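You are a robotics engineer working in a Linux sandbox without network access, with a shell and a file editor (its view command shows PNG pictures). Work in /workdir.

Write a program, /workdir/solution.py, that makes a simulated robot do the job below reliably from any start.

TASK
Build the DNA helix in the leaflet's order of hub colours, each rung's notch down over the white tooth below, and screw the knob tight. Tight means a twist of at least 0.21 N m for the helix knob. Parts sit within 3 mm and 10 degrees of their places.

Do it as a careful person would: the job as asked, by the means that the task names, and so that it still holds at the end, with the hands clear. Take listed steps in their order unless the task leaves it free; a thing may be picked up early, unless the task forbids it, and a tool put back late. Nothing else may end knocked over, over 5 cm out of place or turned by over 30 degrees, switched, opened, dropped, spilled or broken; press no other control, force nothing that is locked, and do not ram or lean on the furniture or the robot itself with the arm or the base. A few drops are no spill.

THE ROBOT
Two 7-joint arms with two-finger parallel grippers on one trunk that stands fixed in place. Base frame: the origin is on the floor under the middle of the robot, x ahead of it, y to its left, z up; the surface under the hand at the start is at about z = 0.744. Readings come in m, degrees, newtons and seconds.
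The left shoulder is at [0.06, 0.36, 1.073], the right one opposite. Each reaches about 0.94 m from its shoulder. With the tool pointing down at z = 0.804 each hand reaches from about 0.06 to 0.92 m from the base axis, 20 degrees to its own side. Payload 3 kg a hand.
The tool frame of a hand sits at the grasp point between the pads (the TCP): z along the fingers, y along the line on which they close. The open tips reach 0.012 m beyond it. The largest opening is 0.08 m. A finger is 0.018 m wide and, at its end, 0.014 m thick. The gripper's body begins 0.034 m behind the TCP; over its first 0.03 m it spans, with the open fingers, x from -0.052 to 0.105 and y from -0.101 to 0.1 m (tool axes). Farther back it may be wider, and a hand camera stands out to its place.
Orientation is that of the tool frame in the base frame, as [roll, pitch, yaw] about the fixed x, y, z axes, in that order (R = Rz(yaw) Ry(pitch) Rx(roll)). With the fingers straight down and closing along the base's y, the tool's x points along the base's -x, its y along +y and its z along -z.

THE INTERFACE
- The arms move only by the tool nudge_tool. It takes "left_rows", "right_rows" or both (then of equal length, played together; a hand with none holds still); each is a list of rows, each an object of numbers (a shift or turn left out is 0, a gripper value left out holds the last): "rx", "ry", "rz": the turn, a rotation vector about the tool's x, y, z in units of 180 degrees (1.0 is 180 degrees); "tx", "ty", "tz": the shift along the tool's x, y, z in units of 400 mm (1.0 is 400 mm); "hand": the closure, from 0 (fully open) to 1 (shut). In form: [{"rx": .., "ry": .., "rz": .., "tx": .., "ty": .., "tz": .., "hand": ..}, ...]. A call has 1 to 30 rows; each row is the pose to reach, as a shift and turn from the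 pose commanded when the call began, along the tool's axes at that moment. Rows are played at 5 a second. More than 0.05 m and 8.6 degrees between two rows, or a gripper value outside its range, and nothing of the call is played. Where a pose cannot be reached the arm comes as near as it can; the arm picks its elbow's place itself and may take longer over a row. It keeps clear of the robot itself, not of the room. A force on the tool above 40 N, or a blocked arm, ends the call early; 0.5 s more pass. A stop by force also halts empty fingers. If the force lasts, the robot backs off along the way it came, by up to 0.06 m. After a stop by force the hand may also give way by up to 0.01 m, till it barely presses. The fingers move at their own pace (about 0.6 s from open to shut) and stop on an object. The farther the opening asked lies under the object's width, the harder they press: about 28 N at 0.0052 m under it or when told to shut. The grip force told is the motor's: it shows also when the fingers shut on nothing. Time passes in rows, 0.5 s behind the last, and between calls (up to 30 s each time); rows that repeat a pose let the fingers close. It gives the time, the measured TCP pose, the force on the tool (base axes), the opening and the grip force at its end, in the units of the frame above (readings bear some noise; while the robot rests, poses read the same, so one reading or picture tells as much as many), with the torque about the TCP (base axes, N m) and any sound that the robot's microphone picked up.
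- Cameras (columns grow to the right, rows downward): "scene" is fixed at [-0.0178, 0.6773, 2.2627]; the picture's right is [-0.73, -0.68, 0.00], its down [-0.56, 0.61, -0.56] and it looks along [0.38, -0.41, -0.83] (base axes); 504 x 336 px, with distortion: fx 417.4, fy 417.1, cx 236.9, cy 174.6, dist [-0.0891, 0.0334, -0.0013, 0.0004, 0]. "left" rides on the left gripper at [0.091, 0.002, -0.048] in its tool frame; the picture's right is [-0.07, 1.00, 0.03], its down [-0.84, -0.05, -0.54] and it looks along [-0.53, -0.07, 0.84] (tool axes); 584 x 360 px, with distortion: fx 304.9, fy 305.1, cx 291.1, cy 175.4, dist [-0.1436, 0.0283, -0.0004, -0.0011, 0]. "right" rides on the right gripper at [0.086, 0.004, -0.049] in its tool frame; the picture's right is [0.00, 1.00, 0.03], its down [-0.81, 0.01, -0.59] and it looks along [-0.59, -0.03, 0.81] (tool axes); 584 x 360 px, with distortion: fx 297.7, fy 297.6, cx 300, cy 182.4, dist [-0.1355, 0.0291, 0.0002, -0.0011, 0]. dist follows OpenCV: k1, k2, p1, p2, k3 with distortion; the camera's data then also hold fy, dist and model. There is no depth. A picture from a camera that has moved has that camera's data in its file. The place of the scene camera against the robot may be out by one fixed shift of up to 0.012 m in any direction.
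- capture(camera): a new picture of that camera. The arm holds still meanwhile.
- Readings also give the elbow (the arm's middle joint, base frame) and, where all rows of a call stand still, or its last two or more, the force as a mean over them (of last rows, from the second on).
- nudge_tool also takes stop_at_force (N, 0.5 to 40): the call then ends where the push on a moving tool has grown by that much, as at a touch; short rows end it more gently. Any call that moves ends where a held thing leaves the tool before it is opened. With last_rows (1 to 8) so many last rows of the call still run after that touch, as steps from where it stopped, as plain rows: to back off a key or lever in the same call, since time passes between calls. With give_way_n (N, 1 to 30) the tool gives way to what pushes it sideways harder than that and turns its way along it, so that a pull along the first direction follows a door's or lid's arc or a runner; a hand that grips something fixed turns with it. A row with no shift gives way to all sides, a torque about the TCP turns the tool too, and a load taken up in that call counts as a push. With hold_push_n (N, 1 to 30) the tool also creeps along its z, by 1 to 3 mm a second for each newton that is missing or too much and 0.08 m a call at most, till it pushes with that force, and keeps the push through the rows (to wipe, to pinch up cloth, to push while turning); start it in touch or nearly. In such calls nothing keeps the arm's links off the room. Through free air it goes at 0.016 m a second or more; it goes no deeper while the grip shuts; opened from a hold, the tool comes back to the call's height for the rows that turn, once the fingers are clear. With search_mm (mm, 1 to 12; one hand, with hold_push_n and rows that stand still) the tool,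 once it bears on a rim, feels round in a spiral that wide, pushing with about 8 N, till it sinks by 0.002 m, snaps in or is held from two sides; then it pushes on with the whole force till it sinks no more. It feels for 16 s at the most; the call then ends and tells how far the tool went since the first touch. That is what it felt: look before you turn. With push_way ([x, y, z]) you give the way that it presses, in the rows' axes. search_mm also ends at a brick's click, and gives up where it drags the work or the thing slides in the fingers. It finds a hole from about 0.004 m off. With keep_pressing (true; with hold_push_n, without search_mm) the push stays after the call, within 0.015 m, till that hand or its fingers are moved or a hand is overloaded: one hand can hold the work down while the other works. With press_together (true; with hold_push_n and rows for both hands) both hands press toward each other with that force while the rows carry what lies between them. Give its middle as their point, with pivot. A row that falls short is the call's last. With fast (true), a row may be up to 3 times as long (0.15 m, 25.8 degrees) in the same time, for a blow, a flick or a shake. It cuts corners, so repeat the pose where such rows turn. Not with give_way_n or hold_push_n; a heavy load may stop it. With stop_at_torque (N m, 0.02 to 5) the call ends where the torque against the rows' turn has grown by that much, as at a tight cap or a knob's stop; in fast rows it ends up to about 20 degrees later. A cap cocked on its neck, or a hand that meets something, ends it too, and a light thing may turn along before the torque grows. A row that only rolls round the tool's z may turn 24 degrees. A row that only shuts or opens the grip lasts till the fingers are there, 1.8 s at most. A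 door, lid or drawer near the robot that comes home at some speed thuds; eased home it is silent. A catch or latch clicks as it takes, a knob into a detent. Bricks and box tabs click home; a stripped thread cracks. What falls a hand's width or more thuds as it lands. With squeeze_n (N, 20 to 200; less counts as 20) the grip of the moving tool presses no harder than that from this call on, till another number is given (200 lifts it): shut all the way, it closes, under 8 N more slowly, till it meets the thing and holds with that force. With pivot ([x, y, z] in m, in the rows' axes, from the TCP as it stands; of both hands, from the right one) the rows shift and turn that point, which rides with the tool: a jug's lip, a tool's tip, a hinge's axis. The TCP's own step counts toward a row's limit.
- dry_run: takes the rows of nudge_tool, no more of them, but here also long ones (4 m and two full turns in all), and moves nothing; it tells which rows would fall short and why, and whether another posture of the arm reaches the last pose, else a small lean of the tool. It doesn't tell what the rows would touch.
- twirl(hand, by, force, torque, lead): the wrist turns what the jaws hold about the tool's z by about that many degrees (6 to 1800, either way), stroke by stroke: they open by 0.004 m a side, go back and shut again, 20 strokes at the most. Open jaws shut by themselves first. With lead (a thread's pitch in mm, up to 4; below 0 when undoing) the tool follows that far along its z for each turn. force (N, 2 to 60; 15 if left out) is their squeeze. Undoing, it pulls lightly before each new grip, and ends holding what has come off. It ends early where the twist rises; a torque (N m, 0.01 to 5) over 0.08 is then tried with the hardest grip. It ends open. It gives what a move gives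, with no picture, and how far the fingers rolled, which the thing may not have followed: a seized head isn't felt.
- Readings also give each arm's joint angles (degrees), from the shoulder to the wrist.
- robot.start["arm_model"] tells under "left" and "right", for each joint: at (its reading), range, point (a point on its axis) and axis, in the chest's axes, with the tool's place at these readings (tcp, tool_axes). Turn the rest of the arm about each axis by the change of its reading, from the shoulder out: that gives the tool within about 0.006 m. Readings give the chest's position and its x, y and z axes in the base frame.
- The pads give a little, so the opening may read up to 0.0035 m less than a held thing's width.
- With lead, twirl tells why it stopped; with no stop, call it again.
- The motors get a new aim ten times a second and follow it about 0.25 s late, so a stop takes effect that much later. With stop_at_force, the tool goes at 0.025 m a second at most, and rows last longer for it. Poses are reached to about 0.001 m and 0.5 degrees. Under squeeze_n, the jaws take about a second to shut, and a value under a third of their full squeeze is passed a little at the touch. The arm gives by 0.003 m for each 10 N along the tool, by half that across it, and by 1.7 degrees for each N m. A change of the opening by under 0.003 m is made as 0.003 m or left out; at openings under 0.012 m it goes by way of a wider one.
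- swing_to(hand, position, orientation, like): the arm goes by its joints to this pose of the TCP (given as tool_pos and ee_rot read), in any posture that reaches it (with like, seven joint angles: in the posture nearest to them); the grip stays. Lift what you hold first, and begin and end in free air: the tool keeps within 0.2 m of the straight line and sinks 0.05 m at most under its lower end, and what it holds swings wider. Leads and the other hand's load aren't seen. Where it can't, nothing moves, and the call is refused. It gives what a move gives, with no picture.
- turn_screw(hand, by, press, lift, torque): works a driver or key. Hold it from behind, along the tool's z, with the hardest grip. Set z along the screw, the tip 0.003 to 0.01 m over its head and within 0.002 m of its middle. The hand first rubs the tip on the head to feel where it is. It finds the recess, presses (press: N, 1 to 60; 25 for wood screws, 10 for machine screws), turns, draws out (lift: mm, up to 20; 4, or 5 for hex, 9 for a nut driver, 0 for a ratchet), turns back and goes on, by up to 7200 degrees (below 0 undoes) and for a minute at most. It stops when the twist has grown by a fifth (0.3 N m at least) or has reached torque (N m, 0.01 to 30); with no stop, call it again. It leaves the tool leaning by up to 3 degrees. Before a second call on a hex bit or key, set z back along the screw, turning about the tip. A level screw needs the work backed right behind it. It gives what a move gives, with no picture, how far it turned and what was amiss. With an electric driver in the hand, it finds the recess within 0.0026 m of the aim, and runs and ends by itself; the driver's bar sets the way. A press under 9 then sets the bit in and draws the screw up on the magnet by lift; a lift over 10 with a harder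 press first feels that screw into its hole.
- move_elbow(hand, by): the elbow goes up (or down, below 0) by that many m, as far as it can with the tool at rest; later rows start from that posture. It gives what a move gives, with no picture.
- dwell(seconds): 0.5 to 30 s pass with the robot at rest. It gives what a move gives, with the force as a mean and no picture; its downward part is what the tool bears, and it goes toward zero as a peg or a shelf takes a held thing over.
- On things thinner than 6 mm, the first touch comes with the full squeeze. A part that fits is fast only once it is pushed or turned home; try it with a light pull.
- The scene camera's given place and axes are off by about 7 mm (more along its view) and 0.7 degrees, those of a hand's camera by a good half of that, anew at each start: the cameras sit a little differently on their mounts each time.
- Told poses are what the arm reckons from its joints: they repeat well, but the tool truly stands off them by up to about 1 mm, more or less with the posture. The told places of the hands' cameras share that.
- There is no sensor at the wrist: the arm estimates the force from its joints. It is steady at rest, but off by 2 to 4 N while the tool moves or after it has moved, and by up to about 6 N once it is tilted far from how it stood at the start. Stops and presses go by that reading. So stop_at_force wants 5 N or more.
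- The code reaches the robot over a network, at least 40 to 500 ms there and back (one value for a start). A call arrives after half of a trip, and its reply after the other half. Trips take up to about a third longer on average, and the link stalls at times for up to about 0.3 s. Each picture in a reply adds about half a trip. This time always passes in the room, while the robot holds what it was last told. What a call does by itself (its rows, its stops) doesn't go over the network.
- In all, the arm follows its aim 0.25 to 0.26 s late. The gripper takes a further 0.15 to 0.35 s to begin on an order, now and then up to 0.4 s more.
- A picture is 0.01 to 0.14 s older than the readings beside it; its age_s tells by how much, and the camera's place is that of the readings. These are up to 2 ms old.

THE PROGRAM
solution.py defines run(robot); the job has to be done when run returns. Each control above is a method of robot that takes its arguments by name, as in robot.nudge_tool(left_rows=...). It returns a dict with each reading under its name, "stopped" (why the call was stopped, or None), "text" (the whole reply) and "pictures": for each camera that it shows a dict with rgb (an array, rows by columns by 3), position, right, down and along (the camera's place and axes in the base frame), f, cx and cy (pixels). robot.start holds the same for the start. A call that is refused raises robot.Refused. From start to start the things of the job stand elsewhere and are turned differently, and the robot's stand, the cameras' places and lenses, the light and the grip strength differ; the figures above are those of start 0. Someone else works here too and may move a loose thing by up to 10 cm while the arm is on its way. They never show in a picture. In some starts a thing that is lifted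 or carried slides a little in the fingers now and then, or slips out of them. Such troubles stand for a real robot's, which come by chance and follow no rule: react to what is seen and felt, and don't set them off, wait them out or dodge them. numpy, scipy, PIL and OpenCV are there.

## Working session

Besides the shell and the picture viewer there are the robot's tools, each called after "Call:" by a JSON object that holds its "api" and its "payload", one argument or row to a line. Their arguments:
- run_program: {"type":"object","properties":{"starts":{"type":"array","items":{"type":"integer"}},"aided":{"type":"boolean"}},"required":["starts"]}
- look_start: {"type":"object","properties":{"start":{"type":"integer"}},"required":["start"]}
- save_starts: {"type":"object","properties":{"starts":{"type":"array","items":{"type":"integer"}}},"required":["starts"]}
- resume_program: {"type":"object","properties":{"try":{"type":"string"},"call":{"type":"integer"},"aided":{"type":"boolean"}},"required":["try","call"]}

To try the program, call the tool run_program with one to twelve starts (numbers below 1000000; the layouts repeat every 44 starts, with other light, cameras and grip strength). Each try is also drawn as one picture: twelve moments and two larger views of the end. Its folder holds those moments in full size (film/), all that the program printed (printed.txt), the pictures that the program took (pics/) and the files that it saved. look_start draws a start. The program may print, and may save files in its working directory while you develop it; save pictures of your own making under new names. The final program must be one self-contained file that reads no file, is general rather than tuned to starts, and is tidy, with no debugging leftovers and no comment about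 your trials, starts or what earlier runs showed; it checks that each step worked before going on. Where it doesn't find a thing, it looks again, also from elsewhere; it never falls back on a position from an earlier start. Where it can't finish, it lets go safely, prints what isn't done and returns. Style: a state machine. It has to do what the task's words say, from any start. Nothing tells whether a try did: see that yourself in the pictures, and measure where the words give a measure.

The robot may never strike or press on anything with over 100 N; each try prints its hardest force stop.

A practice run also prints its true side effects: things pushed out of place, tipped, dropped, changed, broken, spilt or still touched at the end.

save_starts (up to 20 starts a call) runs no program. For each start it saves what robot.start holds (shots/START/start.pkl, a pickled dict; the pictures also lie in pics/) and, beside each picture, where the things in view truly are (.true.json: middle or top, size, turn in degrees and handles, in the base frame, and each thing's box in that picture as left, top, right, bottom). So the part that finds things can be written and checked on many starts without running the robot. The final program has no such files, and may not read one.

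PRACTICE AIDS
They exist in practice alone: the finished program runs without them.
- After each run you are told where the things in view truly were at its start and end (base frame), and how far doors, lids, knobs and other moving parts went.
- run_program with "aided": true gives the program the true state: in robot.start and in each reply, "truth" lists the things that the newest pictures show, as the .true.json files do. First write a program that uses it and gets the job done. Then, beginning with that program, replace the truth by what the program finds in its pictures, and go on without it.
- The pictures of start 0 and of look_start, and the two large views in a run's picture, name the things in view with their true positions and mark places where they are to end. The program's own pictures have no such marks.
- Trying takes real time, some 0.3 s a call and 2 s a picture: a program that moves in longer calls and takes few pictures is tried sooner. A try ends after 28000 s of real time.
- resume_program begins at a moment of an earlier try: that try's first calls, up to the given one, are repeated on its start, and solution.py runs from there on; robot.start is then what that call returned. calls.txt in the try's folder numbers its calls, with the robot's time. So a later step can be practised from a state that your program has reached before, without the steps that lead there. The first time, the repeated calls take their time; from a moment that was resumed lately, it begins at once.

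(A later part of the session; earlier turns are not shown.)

```bash
cd /workdir && sed -n 401,770p src/p4_job.py; cat dev.py res.py off.py mk.sh tmp/x_front.py
```

```text
            yaw = find_tooth(views, room.stand.p)
        else:
            top = find_threaded(views, self.place_of(level - 1), room.stand.p)
            yaw = top and top.yaw - TWIST * (level - 1)
        if yaw is None:
            raise Trouble("the topmost tooth is not to be seen")
        room.stand.yaw = yaw
        self.stand_measured = self.stand_yaw_known = True
        return self.go_on()

    def look_closely(self, thing):
        """The thing as a close look finds it, with its neighbours and tray brought up to date."""
        room, arm = self.room, self.nearest_first(thing.p)[0]
        views = []
        for turn in (0.0, 60.0 * arm.sign, -60.0 * arm.sign):
            shot = self.look(arm, thing.p, (0.2, 0.24, 0.28, 0.33), turn, (-8.0, 5.0, 18.0))
            if shot is None:
                continue
            views.append(arm.develop(shot, room.screens()))
            for tray in room.trays:
                fit = fit_outline(views, TRAY_PARTS, tray.frame, flat_spread(0.003, 1.0))
                if fit.seen > 60 and fit.support > 0.35:
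                    tray.p, tray.yaw = fit.frame.p, upright(fit.frame).yaw
            seen = find_rungs(views[-1], thing.p, 0.13, 0.13, room.ground)
            room.rungs = seen + [old for old in room.rungs
                                 if all(gap(old.p, new.p) > 0.028 for new in seen)]
            if thing.colour:
                found = [rung for rung in seen
                         if rung.colour == thing.colour and gap(rung.p, thing.p) < 0.028]
            else:
                fit = fit_outline(views, KNOB_PARTS, thing.frame, flat_spread(0.005, 0.0),
                                  reaches=(8, 5, 3, 2, 1.5))
                found = [Thing(fit.frame.p)] if len(views) > 1 and fit.support > 0.36 else []
                room.knob = found[0] if found else thing
            if found and len(room.rungs) + len(room.stack) <= RUNG_COUNT:
                return found[0]
        raise Trouble(f"the {thing.name} is not where it was")

    # ---- fetching
    def place_of(self, level):
        """The part of this level as it is to sit on the stand."""
        colour = self.order[level] if level < RUNG_COUNT else ""
        return Thing(self.room.seat(level), self.room.stand.yaw + TWIST * level, colour)

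    def hover(self, arm, grip, goal):
        """The pose that has the goal's part just over the rod's tip."""
        rise = self.room.table + ROD_TOP + HOVER - goal.p[2]
        return arm.unwound(grip.on(goal)).shifted(UP * rise)

    def can_lead(self, arm, grip, goal, margin):
        """Whether the hand can go with this grip all the way along the rod."""
        obstacles = self.room.obstacles(without=self.room.stand)
        seated = arm.unwound(grip.on(goal))
        return all(arm.reaches(pose, margin) and obstacles.clearance(pose, grip.opening) > margin
                   for pose in (seated, *seated.towards(self.hover(arm, grip, goal), 0.02, 90.0)))

    def placing_cost(self, arm, grip, goal):
        if not self.can_lead(arm, grip, goal, 0.003):
            return np.inf
        seated = arm.unwound(grip.on(goal))
        return (abs(arm.twist(seated)) / 200 + 5 * max(0.06 - arm.spare_reach(seated), 0.0)
                + self.watch_post(arm, grip, goal)[0])

    def placings(self, goal):
        """The (arm, grip) pairs that can bring the goal's part down the rod, the best first."""
        options = sorted(((min(self.placing_cost(arm, grip, way) for way in goal.turnings()), arm, grip)
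                          for arm in self.arms
                          for grip in (THREADING_GRIPS if goal.colour else [SCREWING_GRIP])),
                         key=lambda option: option[0])
        return [(arm, grip) for cost, arm, grip in options if cost < min(options[0][0] + 0.5, 10)]

    def watch_post(self, placer, grip, goal):
        """(cost, pose) for the other hand to see the held part and the rod from the side."""
        watcher, hub = self.other(placer), self.room.stand.p + UP * (ROD_TOP + HOVER + 0.008)
        hover, seated = self.hover(placer, grip, goal), placer.unwound(grip.on(goal))
        hand = hand_cloud(grip.width)
        spots = hover.frame(hand[:, :3])

        def cost(stance):
            distance, yaw, tilt = stance
            return abs(abs(yaw - hover.yaw) - 90) / 60 + 5 * (distance - 0.28) + abs(tilt - 32) / 60

        yaws = hover.yaw + np.outer((-1, 1), np.arange(45, 136, 15)).ravel()
        for stance in sorted(product((0.28, 0.32, 0.37, 0.43), yaws, (32.0, 42.0, 52.0)), key=cost):
            pose = watcher.facing(hub - UP * 0.03, *stance)
            eye = pose.frame(watcher.mount.p)
            sight = np.linspace(eye, hub + unit(eye - hub) * HUB_RADIUS, 40)
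            if (watcher.reaches(pose, 0.01)
                    and min(watcher.apart(pose, placer, held) for held in (hover, seated)) > 0.05
                    and np.min(np.linalg.norm(sight[:, None] - spots, axis=2) - hand[:, 3]) > 0.004
                    and next(self.vantages(watcher, hub - UP * 0.03, [stance]), None)):
                return cost(stance), pose
        return np.inf, None

    def plan_fetch(self, thing, placings):
        """How to take the thing: straight to the rod if a placing hand can grip it as it lies,
        else to a place on the table where one can. None if it is out of reach."""
        obstacles, emptied = self.room.obstacles(), self.room.obstacles(without=thing)

        def ways(arm, grip, margin=MARGINS[0]):
            free = [way for way in thing.turnings()
                    if self.can_grip(arm, grip, way, obstacles, margin)]
            return sorted(free, key=lambda way: abs(arm.twist(arm.unwound(grip.on(way)))))

        for arm, grip in placings:
            for way in ways(arm, grip):
                return Plan(-1.0, arm, grip, way, None)
        targets = list(self.layings(*placings[0], thing.colour, emptied))
        for margin, grip, arm in product(MARGINS, carrying_grips(bool(thing.colour)),
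                                         self.nearest_first(thing.p)):
            for way, target in product(ways(arm, grip, margin)[:1], targets):
                for turned_target in target.turnings():
                    if self.can_lay(arm, grip, turned_target, emptied):
                        return Plan(grip.cost + 10 * MARGINS.index(margin), arm, grip, way,
                                    turned_target)
        return None

    def fetch(self):
        room, goal = self.room, self.place_of(len(self.room.stack))
        placings = self.placings(goal)
        if not placings:
            raise Trouble(f"no hand can bring the {goal.name} down the rod")
        things = [thing for thing in (*room.rungs, room.knob) if thing and thing.colour == goal.colour]
        if not things:
            raise Trouble(f"no {goal.name} is to be seen")
        thing = min(things, key=lambda thing: (self.plan_fetch(thing, placings) or (np.inf,))[0])
        plan = self.plan_fetch(self.look_closely(thing), placings)
        if plan is None:
            raise Trouble(f"the {goal.name} cannot be gripped")
        self.park(self.other(plan.arm))
        if not self.pick_up(plan.arm, plan.grip, plan.thing):
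            raise Trouble(f"the {goal.name} did not come into the hand")
        if plan.target:
            self.put_down(plan.arm, plan.target)
            return State.FETCH
        self.placer = plan.arm
        self.goal = min(goal.turnings(), key=lambda way: self.placing_cost(plan.arm, plan.grip, way))
        return State.ALIGN

    # ---- bringing a part down the rod
    def sight_rod(self, view):
        """The level direction across this view, and how far the rod shows off its place."""
        room = self.room
        across, offset = rod_offset(view, room.stand.p, self.goal.p[2] - room.table + 0.006)
        if offset is None:
            self.stand_measured = False
            raise Trouble("the rod is not where it was")
        return across, offset

    def sight_held(self, view):
        """The held part's place in the other hand's view, if it sits in the fingers as it should."""
        placer = self.placer
        self.check_hold(placer)
        expected = placer.held_frame()
        fit = fit_thing([view], parts_of(placer.held), expected,
                        (0.004, 0.0002, 0.003, 0.3, 4.0, 0.3), placer.fingers(0.001))
        slide = expected.inverse() @ fit.frame
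        if fit.support < 0.35 or np.abs(slide.p).max() > 0.004 or slide.R[2, 2] < np.cos(0.09):
            raise Trouble(f"the {placer.held.name} has slid in the fingers")
        return fit.frame.p

    def align(self):
        """Brings the held part over the rod, going by both hands' cameras."""
        placer, watcher, goal = self.placer, self.other(self.placer), self.goal
        hover = self.hover(placer, placer.grip, goal)
        self.travel(placer, hover.shifted(UP * 0.02))
        placer.move(hover, step=0.01, within=0.001)
        self.check_hold(placer)
        self.travel(watcher, self.watch_post(placer, placer.grip, goal)[1])
        shot = watcher.snap()
        held = self.sight_held(watcher.develop(shot))
        side, side_offset = self.sight_rod(watcher.develop(shot, placer.fingers(0.001)))
        load = moved(parts_of(placer.held), placer.held_frame())
        front, front_offset = self.sight_rod(placer.view(load))
        rod = goal.p + np.linalg.solve(np.array([side, front, UP]), (side_offset, front_offset, 0))
        self.entry = hover.shifted(TRUST * (rod - held) * (1, 1, 0))
        return State.THREAD

    def thread(self):
        """Feels for the rod's tip with the held part, leads the part down, and lets go."""
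        placer, goal, entry = self.placer, self.goal, self.entry
        for step in SEARCH:
            over = entry.shifted(turned(entry.yaw) @ (*step, 0.0) * 0.0025)
            placer.move(placer.aim.at_height(entry.p[2]), over, step=0.005)
            if placer.feel_to(over.shifted(-UP * (HOVER + 0.007)), step=0.0012, force=6.0):
                break
        else:
            self.stand_measured = False
            raise Trouble(f"the {goal.name} did not go on to the rod")
        print("on at", step)
        self.sight_held(self.other(placer).view())
        if goal.colour:
            sink = goal.p[2] - placer.held_frame().p[2]
            seated = replace(placer.aim, p=placer.tool().p + UP * sink)
            if sink < -0.008:
                placer.feel_to(seated.shifted(UP * 0.008), step=0.005)
            placer.feel_to(seated, step=0.001, force=6.0)
            self.led_home = placer.holds() and placer.miss(seated) < 0.002
        placer.spread(placer.grip.opening)
        placer.held = placer.grip = None
        placer.move(placer.aim.backed_off(0.075), step=0.012)
        return State.CHECK_RUNG if goal.colour else State.CHECK_KNOB

    def check_rung(self):
        """Makes sure that the newest rung sits down over the tooth. One glance will do for a
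        rung that was led all the way on to another one."""
        room, goal = self.room, self.place_of(len(self.room.stack))
        glance, self.led_home, rung = self.led_home and room.stack, False, None
        if glance:
            self.open_hand(self.placer)
            fit = fit_threaded([self.placer.view()], goal, room.stand.p)
            if fit.support > 0.4 and fit.seen > 40 and fit.frame.p[2] - goal.p[2] < PROUD:
                rung = goal
        room.rod_taken = True
        rung = rung or find_threaded(self.views_of(goal.p), goal, room.stand.p)
        if rung is None:
            room.rod_taken = False
            print(f"The {goal.name} is not on the rod.")
            return State.FETCH
        turn = wrap(rung.yaw - goal.yaw)
        if rung.p[2] - goal.p[2] > PROUD or abs(turn) > 12.0:
            self.misfit = rung
            return State.RESEAT
        room.stand.yaw += turn - np.clip(turn, -2.0, 2.0)
        room.stack.append(goal)
        room.rod_taken = False
        self.patience = PATIENCE
        return State.FETCH

    def views_of(self, target):
        """Views of a point on the rod's axis from several sides."""
        shots = [(arm, self.look(arm, target, (0.2, 0.23, 0.26, 0.3), turn * arm.sign, tilts))
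                 for arm in self.arms
                 for turn, tilts in ((40.0, (10, 20, 0)), (-15.0, (0, 10, 20)), (-70.0, (10, 20, 0)))]
        views = [arm.develop(shot) for arm, shot in shots if shot]
        if not views:
            raise Trouble("no camera gets a view of the stand")
        return views

    def reseat(self):
        """Turns a rung that rides on the tooth to and fro, with the fingers loosely round its
        bar, for its notch to find the tooth. Lifting it would jam it on the rod."""
        rung, goal = self.misfit, self.place_of(len(self.room.stack))
        print(f"The {rung.name} is not down over the tooth.")
        turn = wrap(goal.yaw - rung.yaw)
        turns = [np.clip(turn, -40.0, 40.0)] if abs(turn) > 40 else [turn + 12, turn - 12, turn + 3]
        ways = [rung]
        for yaw in rung.yaw + np.array(turns):
            steps = int(abs(yaw - ways[-1].yaw) / 1.5) + 2
            ways += [replace(rung, yaw=yaw) for yaw in np.linspace(ways[-1].yaw, yaw, steps)]
        for arm, grip in product(self.nearest_first(rung.p), THREADING_GRIPS):
            poses = [arm.unwound(grip.on(way)) for way in ways]
            if all(self.can_lead(arm, grip, way, 0.002) for way in ways[::4]):
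                self.park(self.other(arm))
                arm.spread(grip.opening)
                self.travel(arm, poses[0].backed_off(0.075), within=0.001)
                if arm.feel_to(poses[0]):
                    arm.spread(0.016)
                    arm.play(poses, stop_at_force=12.0)
                    arm.spread(grip.opening)
                arm.move(arm.aim.backed_off(0.075), step=0.012)
                self.patience -= 8
                return State.CHECK_RUNG
        raise Trouble(f"no hand gets at the {rung.name}")

    # ---- the knob
    def take_knob(self, turn):
        """Brings the open fingers round the knob on the rod, with this much of the wrist's
        clockwise travel in hand beyond the middle."""
        goal = self.place_of(RUNG_COUNT)
        arm = self.nearest_first(goal.p)[0]
        pose = arm.unwound(SCREWING_GRIP.on(goal))
        pose = replace(pose, yaw=pose.yaw - arm.twist(pose) + turn)
        self.park(self.other(arm))
        arm.spread(SCREWING_GRIP.opening)
        self.travel(arm, pose.shifted(UP * ABOVE), within=0.001)
        return arm, pose

    def run_down(self):
        """Spins the knob down with a squeeze so light that the fingers slip once it sits."""
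        arm, pose = self.take_knob(0.0)
        if not arm.feel_to(pose.shifted(UP * self.knob_gap)):
            raise Trouble("the fingers do not get round the knob")
        left = 360.0 * self.knob_gap / PITCH
        while left > 45.0:
            arm.call("twirl", hand=arm.side, by=min(left, 1440.0), lead=1000 * PITCH, force=8)
            left -= max(arm.readings["fingers rolled"], 360.0)
        arm.resume()
        self.let_go(arm, SCREWING_GRIP.opening)
        return State.TIGHTEN

    def tighten(self):
        """Turns the knob with the full grip, pressing the stand on to the table. The twist is
        the wrist's torque over what it reads in the same stroke with open fingers."""
        arm, pose = self.take_knob(60.0)
        if not arm.feel_to(pose):
            raise Trouble("the fingers do not get round the knob")

        def stroke(**options):
            for _ in range(24):
                arm.play([replace(arm.aim, yaw=arm.aim.yaw - 5.0)] * 3, **options)
                yield arm.reading("torque")[2]

        idle = np.mean(list(stroke()))
        arm.move(pose, within=0.001)
        arm.spread(0.0)
        arm.play([arm.aim] * 8, hold_push_n=10.0)
        twists = []
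        for torque in stroke(hold_push_n=10.0):
            twists.append(torque - idle)
            if len(twists) >= 4 and np.mean(twists[-4:]) >= WANTED_TWIST:
                break
        self.twist = np.mean(twists[-4:])
        arm.spread(SCREWING_GRIP.opening)
        arm.resume()
        self.let_go(arm, OPEN)
        return State.CHECK_KNOB if self.twist >= WANTED_TWIST else State.TIGHTEN

    def check_knob(self):
        """Sees how far the knob stands over the top rung, and what it still needs."""
        room, goal = self.room, self.place_of(RUNG_COUNT)
        room.rod_taken = True
        shots = [(arm, self.look(arm, goal.p, (0.22, 0.26, 0.3), turn, (35.0, 27.0, 20.0)))
                 for arm, turn in product(self.arms, (-25.0, 25.0))]
        views = [arm.develop(shot) for arm, shot in shots if shot]
        fit = max((fit_outline(views, KNOB_PARTS, placed(goal.p + UP * lift),
                               (0.002, 0.002, 0.003, 0, 0, 0)) for lift in (0.0, 0.004, 0.008, 0.012)),
                  key=lambda fit: fit.support)
        print("knob", fit.support, fit.seen, fit.frame.p - goal.p)
        if fit.support < 0.3:
            room.rod_taken = False
            raise Trouble("the knob is not on the rod")
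        self.knob_gap = fit.frame.p[2] - goal.p[2]
        if self.knob_gap > PROUD:
            return State.RUN_DOWN
        if self.twist < WANTED_TWIST:
            return State.TIGHTEN
        for arm in self.arms:
            self.park(arm)
        print(f"The helix is built, and the knob took a twist of {self.twist:.2f} N m.")
        return State.DONE

    # ---- when something has gone wrong
    def recover(self):
        self.empty_hands()
        for arm in self.arms:
            self.park(arm)
        return State.SURVEY

    def give_up(self):
        try:
            self.empty_hands()
            for arm in self.arms:
                self.park(arm)
        except Trouble as trouble:
            print(f"The hands are not clear: {trouble}")
        print(f"Not done: {RUNG_COUNT - len(self.room.stack)} rungs are still to be set, "
              "and the knob is not tight.")
        return State.DONE


def run(robot):
    Job(robot).run()


# ======================= development logging only (never part of the final file)
import pickle, time, traceback, inspect, builtins
np.set_printoptions(precision=4, suppress=True, linewidth=200)
_log = open('log.txt', 'w'); _T = {'truth': [], 'n': 0, 'job': None, 'clock': 0, 'state': ''}
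def L(*a):
    _log.write(f"[{_T['n']} {_T['clock']:.0f}s] " + ' '.join(str(x) for x in a) + '\n'); _log.flush()
def print(*a):
    L('PRINT', *a); builtins.print(f"[{_T['n']}]", *a)
def near_truth(p, name='helix rung'):
    T = [t for t in _T['truth'] if t['name'] == name]
    return min(T, key=lambda t: np.linalg.norm(np.array(t['centre']) - p - UP * .009)) if T else None
def brief(t): return None if t is None else f"{t['centre']} yaw {t['yaw']} tilt {t['tilt']} z {t['foot_top_z']}"
class Spy:
    def __init__(s, r): s.r = r; s.start = r.start; s.Refused = r.Refused
    def __getattr__(s, name):
        def f(**k):
            rep = getattr(s.r, name)(**k); _T['n'] += 1
            if rep.get('truth'):
                old = {(t['name'], tuple(t['centre'])) for t in _T['truth']}
                _T['truth'] = rep['truth']
            _T['clock'] = rep.get('clock', _T['clock'])
            if name == 'capture':
                _T['pic'] = _T.get('pic', 0) + 1; L('  capture', k['camera'], _T['pic'])
                if _T['job']:
                    d = _plain(_T['job']); d.update(pic=rep['pictures'][k['camera']], hand=k['camera'], state=_T['state'], who=[f.function for f in inspect.stack()[1:9]])
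                    pickle.dump(d, open(f"cap_{_T['n']:04d}_{_T['state']}_{k['camera']}.pkl", 'wb'))
            else:
                h = k.get('hand') or ('left' if 'left_rows' in k else 'right')
                o = {a: b for a, b in k.items() if not a.endswith('rows')}
                L('   ', name[:5], h[0], len(k.get(h + '_rows', [])), o, rep[h + '_tool_pos'], rep[h + '_ee_rot'], 'F', rep[h + '_wrist_force'], 'T', rep[h + '_torque'], 'op', rep[h + '_opening'], 'J', [round(x) for x in rep[h + '_joint angles']], ('STOP ' + rep['stopped'][:90]) if rep['stopped'] else '', [(t['yaw']) for n in ('helix knob', 'helix stand') for t in _T['truth'] if t['name'] == n] if _T['state'] == 'tighten' else '')
                extra = [l for l in rep['text'].split('\n') if l and not l.startswith(('left', 'right', 'clock', 'chest', 'truth'))]
                if extra and (name != 'nudge_tool' or any(w in rep['text'] for w in ('sound', 'short', 'heard', 'sank'))): L('     TEXT', ' | '.join(extra)[:500])
            return rep
        return f
def spy_on(owner, name, after):
    real = owner[name] if isinstance(owner, dict) else getattr(owner, name)
    def f(*a, **k):
        r = real(*a, **k)
        try: after(r, *a, **k)
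        except Exception: L('logfail', name, traceback.format_exc(limit=2))
        return r
    if isinstance(owner, dict): owner[name] = f
    else: setattr(owner, name, f)
def _state(name):
    real = getattr(Job, name)
    def f(self):
        _T['job'] = self; _T['state'] = name; L('STATE', name, 'level', len(self.room.stack))
        try: pickle.dump(_plain(self), open(f"st_{_T['n']:04d}_{name}.pkl", 'wb'))
        except Exception: L('nopickle', traceback.format_exc(limit=1))
        return real(self)
    setattr(Job, name, f)
def _enc(v):
    if isinstance(v, Arm): return ('Arm', v.side)
    if isinstance(v, Frame): return ('Frame', v.R, v.p)
    if isinstance(v, Pose): return ('Pose', v.p, v.yaw, v.tilt, v.roll)
    if isinstance(v, Thing): return ('Thing', {k: _enc(x) for k, x in v.__dict__.items()})
    if isinstance(v, Grip): return ('Grip', {k: _enc(x) for k, x in v.__dict__.items()})
    if isinstance(v, Room): return ('Room', {k: _enc(x) for k, x in v.__dict__.items()})
    if isinstance(v, list): return [_enc(x) for x in v]
    return v
def _plain(job):
    return {'job': {k: _enc(v) for k, v in job.__dict__.items() if k not in ('arms', 'survey_shots')},
            'arms': [{k: _enc(v) for k, v in a.__dict__.items() if k not in ('robot', 'readings')} for a in job.arms],
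            'readings': {k: v for k, v in job.arms[0].readings.items() if k.startswith(('left_', 'right_', 'chest'))}, 'truth': _T['truth']}
for _s in State:
    if hasattr(Job, _s.name.lower()): _state(_s.name.lower())
G = globals()
def _stock(r, job, shots):
    R = job.room
    L('stock', r, len(R.rungs), 'rungs', len(R.trays), 'trays; stand', R.stand and R.stand.p, 'knob', R.knob and R.knob.p, 'true', brief(near_truth(np.zeros(3), 'helix knob')))
spy_on(Job, 'take_stock', _stock)
spy_on(Job, 'feel_table', lambda r, job, arm: L('table', arm.side, round(r, 4), brief(near_truth(np.zeros(3), 'helix stand'))))
spy_on(G, 'fit_mounts', lambda r, s: L('mount', r and [f.p for f in r], Counter(x[0] for x in s)))
spy_on(G, 'read_header', lambda r, *a: L('header', r and (''.join(c[0] for c in r[0]), r[1].p)))
spy_on(G, 'find_tooth', lambda r, v, foot: L('tooth', r, len(v), foot, brief(near_truth(foot, 'helix stand'))))
spy_on(G, 'rod_offset', lambda r, *a: L('rod', r[0], r[1] if r[1] is None else round(r[1] * 1000, 2)))
spy_on(Job, 'look_closely', lambda r, job, t: L('close', r.colour, r.p, round(r.yaw, 1), 'true', brief(near_truth(r.p, 'helix rung' if r.colour else 'helix knob'))))
spy_on(Job, 'pick_up', lambda r, job, arm, g, t: L('pick', r, arm.side, 'w', g.width, 'tilt', g.local.tilt, 'op', g.opening, 'cost', round(g.cost, 2), 'true', brief(near_truth(t.p + UP * .05, 'helix rung' if t.colour else 'helix knob'))))
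def _fit(r, views, parts, frame, spread, screens=()):
    who = inspect.stack()[2].function
    if who != 'find_rungs':
        d = frame.inverse() @ r.frame
        L('fit', who, 'd', (d.p * 1000).round(1), Rotation.from_matrix(d.R).as_rotvec(degrees=True).round(1), 'sup', round(r.support, 2), r.seen, '| at', r.frame.p, round(bearing(r.frame.R[:, 0]), 1), 'true', brief(near_truth(r.frame.p, 'helix knob' if parts is KNOB_PARTS else 'helix rung')))
spy_on(G, 'fit_thing', _fit)
spy_on(G, 'find_threaded', lambda r, v, g, f: L('found_threaded', r, bar_match(v, g.p + UP * BAR_HIGH, g.colour).max()))
def _thr(r, views, goal, foot):
    d = goal.frame.inverse() @ r.frame
    L('threaded', goal.colour, len(views), round(r.support, 2), r.seen, d and ((d.p * 1000).round(1), Rotation.from_matrix(d.R).as_rotvec(degrees=True).round(1)), 'true', brief(near_truth(goal.p)), 'goal yaw', round(wrap(goal.yaw), 1))
spy_on(G, 'fit_threaded', _thr)
def _lost(r, arm):
    if arm.held is not None and not r and not _T.get('lost'): _T['lost'] = 1; L('LOST', arm.held.name, arm.reading('opening'))
    if r: _T['lost'] = 0
spy_on(Arm, 'holds', _lost)
def _odd(r, job, shots):
    for t in _T['truth']:
        if t['name'] in ('helix rung', 'helix knob', 'helix stand') and t['tilt']: L('ODD', t['name'], brief(t))
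spy_on(Job, 'take_stock', _odd)
spy_on(Job, 'tighten', lambda r, job: L('twist', job.twist, brief(near_truth(np.zeros(3), 'helix knob')), brief(near_truth(np.zeros(3), 'helix stand'))))
spy_on(Job, 'run_down', lambda r, job: L('rundown', brief(near_truth(np.zeros(3), 'helix knob')), brief(near_truth(np.zeros(3), 'helix stand'))))
_run = run
def run(robot):
    t0 = time.process_time()
    try: _run(Spy(robot))
    except Exception: L(traceback.format_exc()); builtins.print(traceback.format_exc()[-900:])
    L('END cpu', round(time.process_time() - t0)); builtins.print('calls', _T['n'], 'clock', _T['clock'])
# res.py RUN CALL STATE [extra.py]: builds a dev solution.py that goes on from a pickled state
import sys,subprocess,glob
run,call,state=sys.argv[1],int(sys.argv[2]),sys.argv[3]
import os; at=int(os.environ.get("AT",call)); f=glob.glob(f"/workdir/runs/{run}*/st_{call:04d}_{state}.pkl")[0]; call=at
blob=open(f,'rb').read()
src=open('/workdir/off.py').read(); dec=src[src.index('def _dec'):src.index('def load_job')]
code=dec+f'''
_BLOB={blob!r}
def _resumed(robot):
    d = pickle.loads(_BLOB); _T['n'] = {call}; _T['truth'] = d['truth']
    arms = [Arm.__new__(Arm), Arm.__new__(Arm)]; readings = dict(d['readings']); readings.update({{k: v for k, v in robot.start.items() if k.startswith(('left_', 'right_', 'chest'))}})
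    for a, s in zip(arms, d['arms']):
        a.__dict__.update({{k: _dec(v, arms) for k, v in s.items()}}); a.readings = readings; a.robot = robot
    real = Crew.__init__; Crew.__init__ = lambda s, r: None
    job = Job(robot); Crew.__init__ = real
    job.__dict__.update({{k: _dec(v, arms) for k, v in d['job'].items()}}); job.arms = arms
    return job
def _go(job): job.run(State['{state.upper()}'])
def _run(robot): _go(_resumed(robot))
'''
if len(sys.argv)>4: code+=open(sys.argv[4]).read()
open('/workdir/tmp/extra.py','w').write(code)
subprocess.run(['/workdir/mk.sh','dev','/workdir/tmp/extra.py'])
print(f.split('/')[3],call)
# offline: rebuild a Job from a pickled state
exec(open('/workdir/vt.py').read())
def _dec(v, arms=None):
    if isinstance(v, list): return [_dec(x, arms) for x in v]
    if isinstance(v, tuple) and v and isinstance(v[0], str):
        k = v[0]
        if k == 'Arm': return arms[v[1] == 'right']
        if k == 'Frame': return Frame(v[1], v[2])
        if k == 'Pose': return Pose(*v[1:])
        if k in ('Thing', 'Grip', 'Room'): return globals()[k](**{a: _dec(b, arms) for a, b in v[1].items()})
    return v
def load_job(path):
    d = pickle.load(open(path, 'rb'))
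    job = Job.__new__(Job); arms = [Arm.__new__(Arm), Arm.__new__(Arm)]
    for a, s in zip(arms, d['arms']):
        a.__dict__.update({k: _dec(v, arms) for k, v in s.items()}); a.readings = d['readings']
    job.__dict__.update({k: _dec(v, arms) for k, v in d['job'].items()}); job.arms = arms; job.truth = d['truth']
    return job
from PIL import Image
def load_shot(job, path, opening=0.08):
    pic = json.load(open(path[:-4] + '.json')); pic['rgb'] = np.array(Image.open(path).convert('RGB'))
    arm = job.arms['right' in os.path.basename(path)]
    tool = told_frame(pic) @ arm.mount.inverse()
    return arm, (pic, moved(finger_parts(opening, 0.006), tool))
def load_view(job, path, screens=(), opening=0.08):
    arm, shot = load_shot(job, path, opening); return arm.develop(shot, screens)

def load_cap(path):
    job = load_job(path); d = pickle.load(open(path, 'rb'))
    arm = job.arms[d['hand'] == 'right']; job.who = d['who']; job.n = int(os.path.basename(path)[4:8])
    shot = (d['pic'], moved(finger_parts(float(arm.reading('opening')), 0.006), arm.tool()))
    return job, arm, shot
def caps(run, pat='*'): return sorted(glob.glob(f'/workdir/runs/{run}/cap_*_{pat}.pkl'))
def near_truth(job, p, name='helix rung'):
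    T = [t for t in job.truth if t['name'] == name]
    return min(T, key=lambda t: np.linalg.norm(np.array(t['centre']) - p - UP * .009)) if T else None
#!/bin/bash
# mk.sh [dev] : builds solution.py
cd /workdir; cat src/p1_*.py src/p2_*.py src/p3_*.py src/p4_*.py > solution.py
if [ "$1" = dev ]; then cat dev.py >> solution.py; [ -n "$2" ] && cat "$2" >> solution.py; fi
python -m py_compile solution.py && wc -l solution.py
def _stop(self):
    R = self.room; out = []
    for level, colour in enumerate([*self.order, '']):
        if not self.placings(self.place_of(level)): out.append(f'NOPLACE{level}')
    for th in [*R.rungs, R.knob]:
        if th is None: out.append('NOKNOB'); continue
        plan = self.plan_fetch(th, self.placings(self.place_of(0 if th.colour else 10)))
        out.append('NONE' if plan is None else round(plan.cost, 1))
    t = near_truth(np.zeros(3), 'helix stand'); k = near_truth(np.zeros(3), 'helix knob')
    print('RESULT tooth', round(wrap(R.stand.yaw - t['yaw']), 1), 'stand', ((R.stand.p - t['centre']) * 1000)[:2].round(1), 'knob', R.knob and round(gap(R.knob.p, k['centre']) * 1000), *out)
    return State.DONE
Job.fetch = _stop
PATIENCE = 14
```

```bash
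cd /workdir && ls runs | tail -8; df -h . | tail -1; cat vt.py; grep -n "STATE\|PRINT" runs/021_start2/log.txt | sed -n 1,200p | awk '{printf "%s %s %s %s %s %s %s %s %s; ", $1,$3,$4,$5,$6,$7,$8,$9,$10}' | cut -c1-6000
```

```text
020_start2
020_start24
020_start25
020_start3
021_start2
021_start24
021_start25
021_start3
/dev/vda        252G  2.8G   79G   4% /
# offline helpers for the vision part
import pickle,glob,json,time,sys
import os
for _f in sorted(glob.glob('/workdir/src/p[1-4]_*.py')): exec(compile(open(_f).read(),_f,'exec'))
def snaps(run,tag='*'):
    out=[]
    for f in sorted(glob.glob(f'/workdir/runs/{run}/snap_*_{tag}.pkl')):
        d=pickle.load(open(f,'rb')); d['name']=os.path.basename(f)[5:-4]
        c=np.array(d['pic']['position']); r=d['read']
        d['hand']=min(('left','right'),key=lambda h:np.linalg.norm(c-r[h+'_tool_pos']))
        e=r[d['hand']+'_ee_rot']; d['tool']=placed(r[d['hand']+'_tool_pos'],e[2],e[1],e[0]); d['opening']=r[d['hand']+'_opening']
        out.append(d)
    return out
def truth(s):
    things={}
    for f in glob.glob(f'/workdir/shots/{s}/pics/*.true.json'):
        for t in json.load(open(f))['things']: things[(t['name'],tuple(t['centre']))]=t
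    return list(things.values())
def mkview(d,cast,fix=None):
    fr=told_frame(d['pic'])
    if fix is not None: fr=fr@fix
    return View(d['pic'],fr,cast,moved(finger_parts(d['opening'],0.006),d['tool']))
def draw(view,items,scale=2,box=None,g=0.7):
    im=(255*np.clip(view.rgb/255.,0,1)**g).astype(np.uint8)[...,::-1].copy()
    im[view.blind>0]//=2
    im=cv2.resize(im,None,fx=scale,fy=scale,interpolation=cv2.INTER_CUBIC)
    for fr,parts,scr in items:
        for tone,pts,nrm in outline(view,fr,parts,scr):
            for u in view.project(fr(pts)):
                cv2.circle(im,(int(round((u[0]+.5)*scale-.5)),int(round((u[1]+.5)*scale-.5))),0 if scale<3 else 1,(255,0,255),-1)
    if box is not None: im=im[int(box[1]*scale):int(box[3]*scale),int(box[0]*scale):int(box[2]*scale)]
    return im[::-1,::-1]
def tile(ims,cols,out):
    H=max(i.shape[0] for i in ims); W=max(i.shape[1] for i in ims)
    ims=[cv2.copyMakeBorder(np.ascontiguousarray(i),0,H-i.shape[0],0,W-i.shape[1],0) for i in ims]
    while len(ims)%cols: ims.append(np.zeros_like(ims[0]))
    cv2.imwrite(out,np.vstack([np.hstack(ims[i:i+cols]) for i in range(0,len(ims),cols)]))
np.set_printoptions(precision=4,suppress=True,linewidth=160)
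3:[2 STATE survey level 0    ; 17:[14 STATE calibrate level 0    ; 72:[65 STATE survey level 0    ; 86:[77 STATE read level 0    ; 96:[84 PRINT The leaflet's order: red, blue, green, yellow,; 97:[84 STATE survey level 0    ; 112:[97 STATE measure_stand level 0    ; 136:[120 PRINT MEASURE_STAND: the stand is not where it; 137:[120 STATE recover level 0    ; 141:[123 STATE survey level 0    ; 158:[138 STATE measure_stand level 0    ; 183:[161 STATE fetch level 0    ; 207:[181 STATE align level 0    ; 221:[191 STATE thread level 0    ; 224:[193 PRINT on at (0, 0)   ; 239:[206 STATE check_rung level 0    ; 264:[228 STATE fetch level 1    ; 290:[250 STATE fetch level 1    ; 313:[269 STATE align level 1    ; 325:[277 STATE thread level 1    ; 328:[279 PRINT on at (0, 0)   ; 337:[286 STATE check_rung level 1    ; 343:[290 STATE fetch level 2    ; 366:[309 STATE align level 2    ; 379:[318 STATE thread level 2    ; 385:[323 PRINT on at (-1, 0)   ; 398:[334 STATE check_rung level 2    ; 404:[338 STATE fetch level 3    ; 434:[364 STATE fetch level 3    ; 453:[379 STATE align level 3    ; 465:[387 STATE thread level 3    ; 529:[450 PRINT THREAD: the yellow rung did not go; 530:[450 STATE recover level 3    ; 542:[461 STATE survey level 3    ; 571:[487 STATE measure_stand level 3    ; 596:[509 STATE fetch level 3    ; 615:[524 STATE align level 3    ; 627:[532 STATE thread level 3    ; 630:[534 PRINT on at (0, 0)   ; 643:[545 STATE check_rung level 3    ; 649:[549 STATE fetch level 4    ; 670:[566 STATE align level 4    ; 685:[577 STATE thread level 4    ; 691:[582 PRINT on at (-1, 0)   ; 700:[589 STATE check_rung level 4    ; 706:[593 STATE fetch level 5    ; 728:[611 STATE align level 5    ; 741:[620 STATE thread level 5    ; 744:[622 PRINT on at (0, 0)   ; 753:[629 STATE check_rung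 level 5    ; 759:[633 STATE fetch level 6    ; 780:[650 STATE align level 6    ; 791:[657 STATE thread level 6    ; 794:[659 PRINT on at (0, 0)   ; 803:[666 STATE check_rung level 6    ; 809:[670 STATE fetch level 7    ; 818:[677 PRINT FETCH: the right arm was stopped: stopped; 819:[677 STATE recover level 7    ; 825:[681 STATE survey level 7    ; 845:[697 STATE fetch level 7    ; 865:[713 STATE align level 7    ; 880:[722 STATE thread level 7    ; 884:[725 PRINT on at (0, 0)   ; 893:[732 STATE check_rung level 7    ; 899:[736 STATE fetch level 8    ; 921:[753 STATE align level 8    ; 941:[767 STATE thread level 8    ; 945:[770 PRINT on at (0, 0)   ; 955:[778 STATE check_rung level 8    ; 988:[804 STATE fetch level 9    ; 1017:[826 STATE fetch level 9    ; 1045:[847 STATE align level 9    ; 1058:[855 STATE thread level 9    ; 1061:[857 PRINT on at (0, 0)   ; 1070:[864 STATE check_rung level 9    ; 1076:[868 STATE fetch level 10    ; 1107:[894 STATE fetch level 10    ; 1132:[914 STATE align level 10    ; 1143:[921 STATE thread level 10    ; 1147:[924 PRINT on at (0, 0)   ; 1154:[929 STATE check_knob level 10    ; 1177:[948 PRINT knob 0.8787878787878788 231 [-0.0003 -0.0001 0.0077] ; 1178:[948 STATE run_down level 10    ; 1196:[960 STATE tighten level 10    ; 1244:[1006 STATE check_knob level 10    ; 1265:[1023 PRINT knob 0.8377192982456141 228 [-0.0003 0.0022 -0.0001] ; 1267:[1024 PRINT The helix is built, and the knob; 
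```

```bash
cd /workdir && sed -n 453,475p runs/021_start2/log.txt | cut -c1-260; echo ...; sed -n 520,545p runs/021_start2/log.txt | cut -c1-260; grep -n "stock" runs/021_start2/log.txt | cut -c1-200
```

```text
[379 640s] STATE align level 3
[380 644s]     nudge l 16 {} [0.5593, -0.0212, 0.9752] [-179.7, 26.9, 135.0] F [1.2, -0.2, 3.1] T [0.09, 0.31, 0.02] op 0.0111 J [-22, 24, 58, 125, -42, 19, 21]  
[381 646s]     move_ l 0 {'hand': 'left', 'by': 0.3} [0.5598, -0.0211, 0.9747] [-179.7, 26.9, 135.0] F [0.6, -0.9, 2.2] T [0.18, 0.18, 0.08] op 0.0111 J [-4, 17, 40, 127, -19, 14, 4]  
[382 647s]     nudge l 4 {} [0.5601, -0.0212, 0.9549] [-179.7, 26.9, 135.0] F [0.4, -0.5, 2.2] T [0.01, 0.24, 0.0] op 0.0111 J [-1, 19, 36, 127, -22, 12, 7]  
[383 650s]     nudge r 9 {} [0.4507, -0.1659, 1.0878] [-179.9, 31.8, -135.2] F [-0.2, -2.7, 0.8] T [0.14, -0.25, 0.02] op 0.0801 J [34, -33, -9, 159, 13, 24, -30]  
[384 651s]     nudge r 1 {} [0.4507, -0.166, 1.0877] [-179.9, 31.9, -135.2] F [0.0, -2.8, 0.7] T [0.15, -0.24, 0.03] op 0.0801 J [34, -33, -9, 159, 13, 24, -30]  
[385 651s]   capture right 75
[385 651s] fit sight_held d [-0.4  0.   0.1] [-0.  -0.8 -0. ] sup 0.64 101 | at [ 0.5854 -0.0465  0.9388] 134.9 true [0.586, -0.047, 0.948] yaw 135.0 tilt 0 z [0.938, 0.957]
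[385 651s] rod [-0.665   0.7469  0.    ] 0.0
[386 652s]     nudge l 1 {} [0.5602, -0.021, 0.9549] [-179.7, 26.9, 135.0] F [0.1, 0.2, 1.7] T [0.06, 0.16, 0.03] op 0.0111 J [-1, 19, 36, 127, -22, 12, 7]  
[387 652s]   capture left 76
[387 652s] rod [ 0.6963  0.7177 -0.    ] 0.0
[387 652s] STATE thread level 3
[388 654s]     nudge l 3 {} [0.5602, -0.021, 0.9549] [-179.7, 26.9, 135.0] F [0.0, 0.2, 1.8] T [0.06, 0.15, 0.04] op 0.0111 J [-1, 19, 36, 127, -22, 12, 7]  
[389 656s]     nudge l 14 {'stop_at_force': 6.0} [0.5596, -0.0218, 0.9461] [-179.6, 26.9, 135.0] F [-0.8, 0.1, 1.4] T [-0.02, 0.07, 0.19] op 0.0111 J [0, 20, 35, 127, -24, 11, 8] STOP stopped in row 10 (left hand): the force on the tool changed by as much as w
[390 658s]     nudge l 8 {'stop_at_force': 6.0} [0.5595, -0.0216, 0.9458] [-179.7, 27.2, 135.0] F [-1.2, 0.4, 1.8] T [-0.03, 0.03, 0.1] op 0.0111 J [1, 20, 34, 128, -24, 10, 8] STOP stopped in row 5 (left hand): the force on the tool changed by as much as was 
[391 660s]     nudge l 4 {} [0.5574, -0.0196, 0.954] [179.7, 26.7, 134.8] F [-1.2, -0.3, 1.5] T [0.13, 0.05, 0.05] op 0.0111 J [0, 18, 36, 128, -23, 12, 8]  
[392 662s]     nudge l 14 {'stop_at_force': 6.0} [0.5581, -0.0201, 0.9456] [179.6, 27.3, 134.7] F [-0.9, -0.3, 2.7] T [0.05, -0.07, 0.0] op 0.0111 J [1, 19, 33, 128, -25, 10, 9] STOP stopped in row 11 (left hand): the force on the tool changed by as much as wa
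[393 664s]     nudge l 8 {'stop_at_force': 6.0} [0.5578, -0.0203, 0.9458] [179.6, 27.1, 135.3] F [-0.4, -0.1, 2.9] T [0.05, -0.09, -0.02] op 0.0111 J [2, 19, 33, 128, -25, 10, 10] STOP stopped in row 6 (left hand): the force on the tool changed by as much as w
[394 666s]     nudge l 4 {} [0.5613, -0.0229, 0.9545] [-179.8, 26.6, 135.0] F [-0.9, 1.0, 0.3] T [-0.07, -0.01, -0.04] op 0.0111 J [0, 19, 36, 127, -22, 12, 7]  
[395 668s]     nudge l 14 {'stop_at_force': 6.0} [0.5606, -0.0232, 0.9478] [-179.8, 26.6, 135.0] F [0.2, 0.5, 1.6] T [-0.02, 0.1, 0.03] op 0.0111 J [1, 20, 34, 127, -23, 12, 8] STOP stopped in row 10 (left hand): the force on the tool changed by as much as was
[396 670s]     nudge l 10 {'stop_at_force': 6.0} [0.5611, -0.0236, 0.9474] [-179.8, 26.9, 135.0] F [0.2, 0.9, 1.5] T [-0.03, 0.07, 0.0] op 0.0111 J [1, 20, 34, 127, -24, 11, 8] STOP stopped in row 5 (left hand): the force on the tool changed by as much as was 
[397 672s]     nudge l 5 {} [0.5565, -0.018, 0.9546] [-179.8, 26.9, 135.0] F [1.6, -0.9, 0.0] T [0.09, 0.24, -0.05] op 0.0111 J [-1, 18, 36, 128, -22, 11, 6]  
...
[442 764s]     nudge l 5 {} [0.5561, -0.0149, 0.9543] [-179.9, 26.7, 134.7] F [-0.2, 0.3, 0.8] T [0.07, 0.1, -0.1] op 0.0111 J [0, 17, 35, 129, -19, 11, 4]  
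[443 767s]     nudge l 14 {'stop_at_force': 6.0} [0.5563, -0.0144, 0.9468] [-179.8, 26.8, 134.7] F [-0.1, 0.9, 2.0] T [-0.02, -0.05, 0.05] op 0.0111 J [1, 18, 34, 129, -20, 10, 5] STOP stopped in row 11 (left hand): the force on the tool changed by as much as 
[444 768s]     nudge l 9 {'stop_at_force': 6.0} [0.5567, -0.0149, 0.9466] [-179.8, 27.0, 134.9] F [-0.1, 0.2, 2.6] T [0.02, 0.0, 0.0] op 0.0111 J [1, 18, 33, 129, -20, 10, 5] STOP stopped in row 5 (left hand): the force on the tool changed by as much as was as
[445 770s]     nudge l 7 {} [0.5624, -0.0291, 0.954] [-179.8, 26.8, 135.3] F [1.0, 0.0, 0.1] T [0.0, 0.3, -0.04] op 0.0111 J [4, 19, 32, 126, -21, 12, 7]  
[446 773s]     nudge l 14 {'stop_at_force': 6.0} [0.5628, -0.0287, 0.9469] [-179.8, 26.9, 135.3] F [1.0, -0.6, 0.2] T [-0.03, 0.14, -0.03] op 0.0111 J [4, 20, 31, 126, -22, 11, 8] STOP stopped in row 10 (left hand): the force on the tool changed by as much as 
[447 775s]     nudge l 9 {'stop_at_force': 6.0} [0.5625, -0.0289, 0.9469] [179.6, 26.8, 135.0] F [0.3, -0.5, 0.9] T [0.0, 0.03, -0.08] op 0.0111 J [5, 20, 30, 126, -23, 11, 8] STOP stopped in row 6 (left hand): the force on the tool changed by as much as was a
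[448 777s]     nudge l 5 {} [0.5669, -0.0251, 0.9543] [-179.9, 26.9, 134.7] F [0.2, -0.8, 0.1] T [0.04, 0.01, 0.01] op 0.0111 J [2, 19, 33, 126, -20, 12, 5]  
[449 780s]     nudge l 14 {'stop_at_force': 6.0} [0.567, -0.0248, 0.9465] [-179.9, 27.2, 134.7] F [0.0, -0.4, 0.4] T [0.08, 0.18, -0.12] op 0.0111 J [4, 20, 32, 126, -21, 11, 6] STOP stopped in row 11 (left hand): the force on the tool changed by as much as wa
[450 781s]     nudge l 8 {'stop_at_force': 6.0} [0.5667, -0.0252, 0.9466] [180.0, 27.1, 134.8] F [-0.1, -0.1, 0.8] T [0.12, 0.15, -0.18] op 0.0111 J [4, 20, 31, 126, -21, 11, 6] STOP stopped in row 4 (left hand): the force on the tool changed by as much as was
[450 781s] PRINT THREAD: the yellow rung did not go on to the rod
[450 781s] STATE recover level 3
[451 783s]     nudge l 6 {'stop_at_force': 8.0} [0.5667, -0.025, 0.9668] [180.0, 27.1, 134.8] F [0.3, 0.4, -0.5] T [0.03, 0.11, -0.17] op 0.0111 J [1, 18, 35, 126, -18, 13, 4]  
[452 784s]     nudge r 2 {'stop_at_force': 8.0} [0.4506, -0.1661, 1.0877] [-179.9, 31.9, -135.2] F [0.3, -0.8, 0.7] T [0.21, -0.14, 0.09] op 0.0801 J [34, -33, -9, 159, 13, 24, -30]  
[453 787s]     nudge r 9 {} [0.3798, -0.45, 1.0695] [179.8, -0.1, -179.9] F [0.7, -0.3, -1.4] T [0.28, 0.06, -0.08] op 0.0801 J [-5, -40, -10, 155, -7, 65, -10]  
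[454 790s]     nudge l 14 {} [0.3967, -0.0547, 0.8062] [180.0, 26.8, 129.2] F [0.0, 1.6, 2.5] T [-0.02, 0.11, -0.21] op 0.0111 J [66, 30, -23, 140, -40, -19, 39]  
[455 792s]     nudge l 4 {} [0.3963, -0.0552, 0.7707] [180.0, 26.8, 129.2] F [-0.8, 1.8, 2.5] T [-0.09, 0.01, 0.05] op 0.0111 J [68, 36, -24, 138, -36, -24, 38]  
[456 795s]     nudge l 12 {'stop_at_force': 6.0} [0.3959, -0.055, 0.7562] [180.0, 26.7, 129.2] F [0.1, 2.3, 1.0] T [-0.17, 0.04, -0.08] op 0.0111 J [70, 40, -26, 136, -36, -26, 40]  
[457 796s]     nudge l 1 {} [0.3959, -0.0551, 0.7563] [180.0, 26.7, 129.2] F [0.1, 2.4, 1.2] T [-0.18, 0.03, -0.09] op 0.0262 J [70, 40, -26, 136, -36, -26, 40]  
[458 797s]     nudge l 1 {} [0.3959, -0.055, 0.7562] [180.0, 26.7, 129.2] F [0.1, 2.4, 1.2] T [-0.17, 0.03, -0.1] op 0.0262 J [70, 40, -26, 136, -36, -26, 40]  
[459 799s]     nudge l 6 {} [0.3965, -0.055, 0.8061] [180.0, 26.7, 129.2] F [0.1, 1.2, 0.6] T [-0.03, 0.07, -0.02] op 0.0262 J [66, 30, -23, 140, -41, -19, 40]  
[460 804s]     nudge l 21 {} [0.3778, 0.4491, 1.0707] [180.0, 0.0, -179.9] F [-1.3, -0.6, 0.2] T [0.12, -0.32, -0.16] op 0.0262 J [16, -46, -29, 154, -22, 69, 3]  
[461 805s]     move_ l 0 {'hand': 'left', 'by': 0.3} [0.3782, 0.4489, 1.0705] [180.0, -0.1, 180.0] F [-1.5, -0.9, 0.6] T [0.13, -0.25, -0.1] op 0.0262 J [1, -41, -15, 155, -11, 66, -6]  
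[461 805s] STATE survey level 3
[462 808s]     nudge l 10 {} [0.5599, 0.1693, 1.1142] [179.8, -18.2, -179.5] F [-1.6, -0.6, 1.1] T [0.06, -0.2, -0.09] op 0.0262 J [17, 7, 2, 101, 5, 89, 18]  
[463 810s]     nudge l 1 {} [0.5598, 0.1694, 1.1143] [179.8, -18.2, -179.5] F [-1.7, -0.5, 1.1] T [0.06, -0.2, -0.09] op 0.0797 J [17, 7, 2, 101, 6, 89, 18]  
[464 811s]     nudge l 1 {} [0.5598, 0.1694, 1.1143] [179.8, -18.2, -179.5] F [-1.6, -0.6, 1.1] T [0.06, -0.19, -0.08] op 0.0797 J [17, 7, 2, 101, 6, 89, 18]  
16:[14 12s] stock True 10 rungs 2 trays; stand [ 0.6514 -0.044   0.744 ] knob [ 0.8669 -0.2984  0.748 ] true [0.866, -0.299, 0.754] yaw 7.0 tilt 0 z [0.744, 0.765]
85:[77 112s] stock True 10 rungs 2 trays; stand [ 0.6514 -0.044   0.7395] knob [ 0.8674 -0.3001  0.7435] true [0.866, -0.299, 0.754] yaw 7.0 tilt 0 z [0.744, 0.765]
111:[97 143s] stock True 10 rungs 2 trays; stand [ 0.6514 -0.044   0.7395] knob [ 0.8676 -0.3003  0.7435] true [0.866, -0.299, 0.754] yaw 7.0 tilt 0 z [0.744, 0.765]
157:[138 200s] stock True 10 rungs 2 trays; stand [ 0.5857 -0.0468  0.7395] knob [ 0.8678 -0.3001  0.7435] true [0.866, -0.299, 0.754] yaw 7.0 tilt 0 z [0.744, 0.765]
557:[475 821s] stock False 6 rungs 2 trays; stand [ 0.5849 -0.0467  0.7395] knob [ 0.8675 -0.3003  0.7435] true [0.866, -0.299, 0.754] yaw 7.0 tilt 0 z [0.744, 0.765]
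570:[487 836s] stock True 7 rungs 2 trays; stand [ 0.5849 -0.0467  0.7395] knob [ 0.8674 -0.3008  0.7435] true [0.866, -0.299, 0.754] yaw 7.0 tilt 0 z [0.744, 0.765]
844:[697 1190s] stock True 3 rungs 2 trays; stand [ 0.5849 -0.047   0.7395] knob [ 0.8673 -0.3001  0.7435] true [0.866, -0.299, 0.754] yaw 7.0 tilt 0 z [0.744, 0.765]
```

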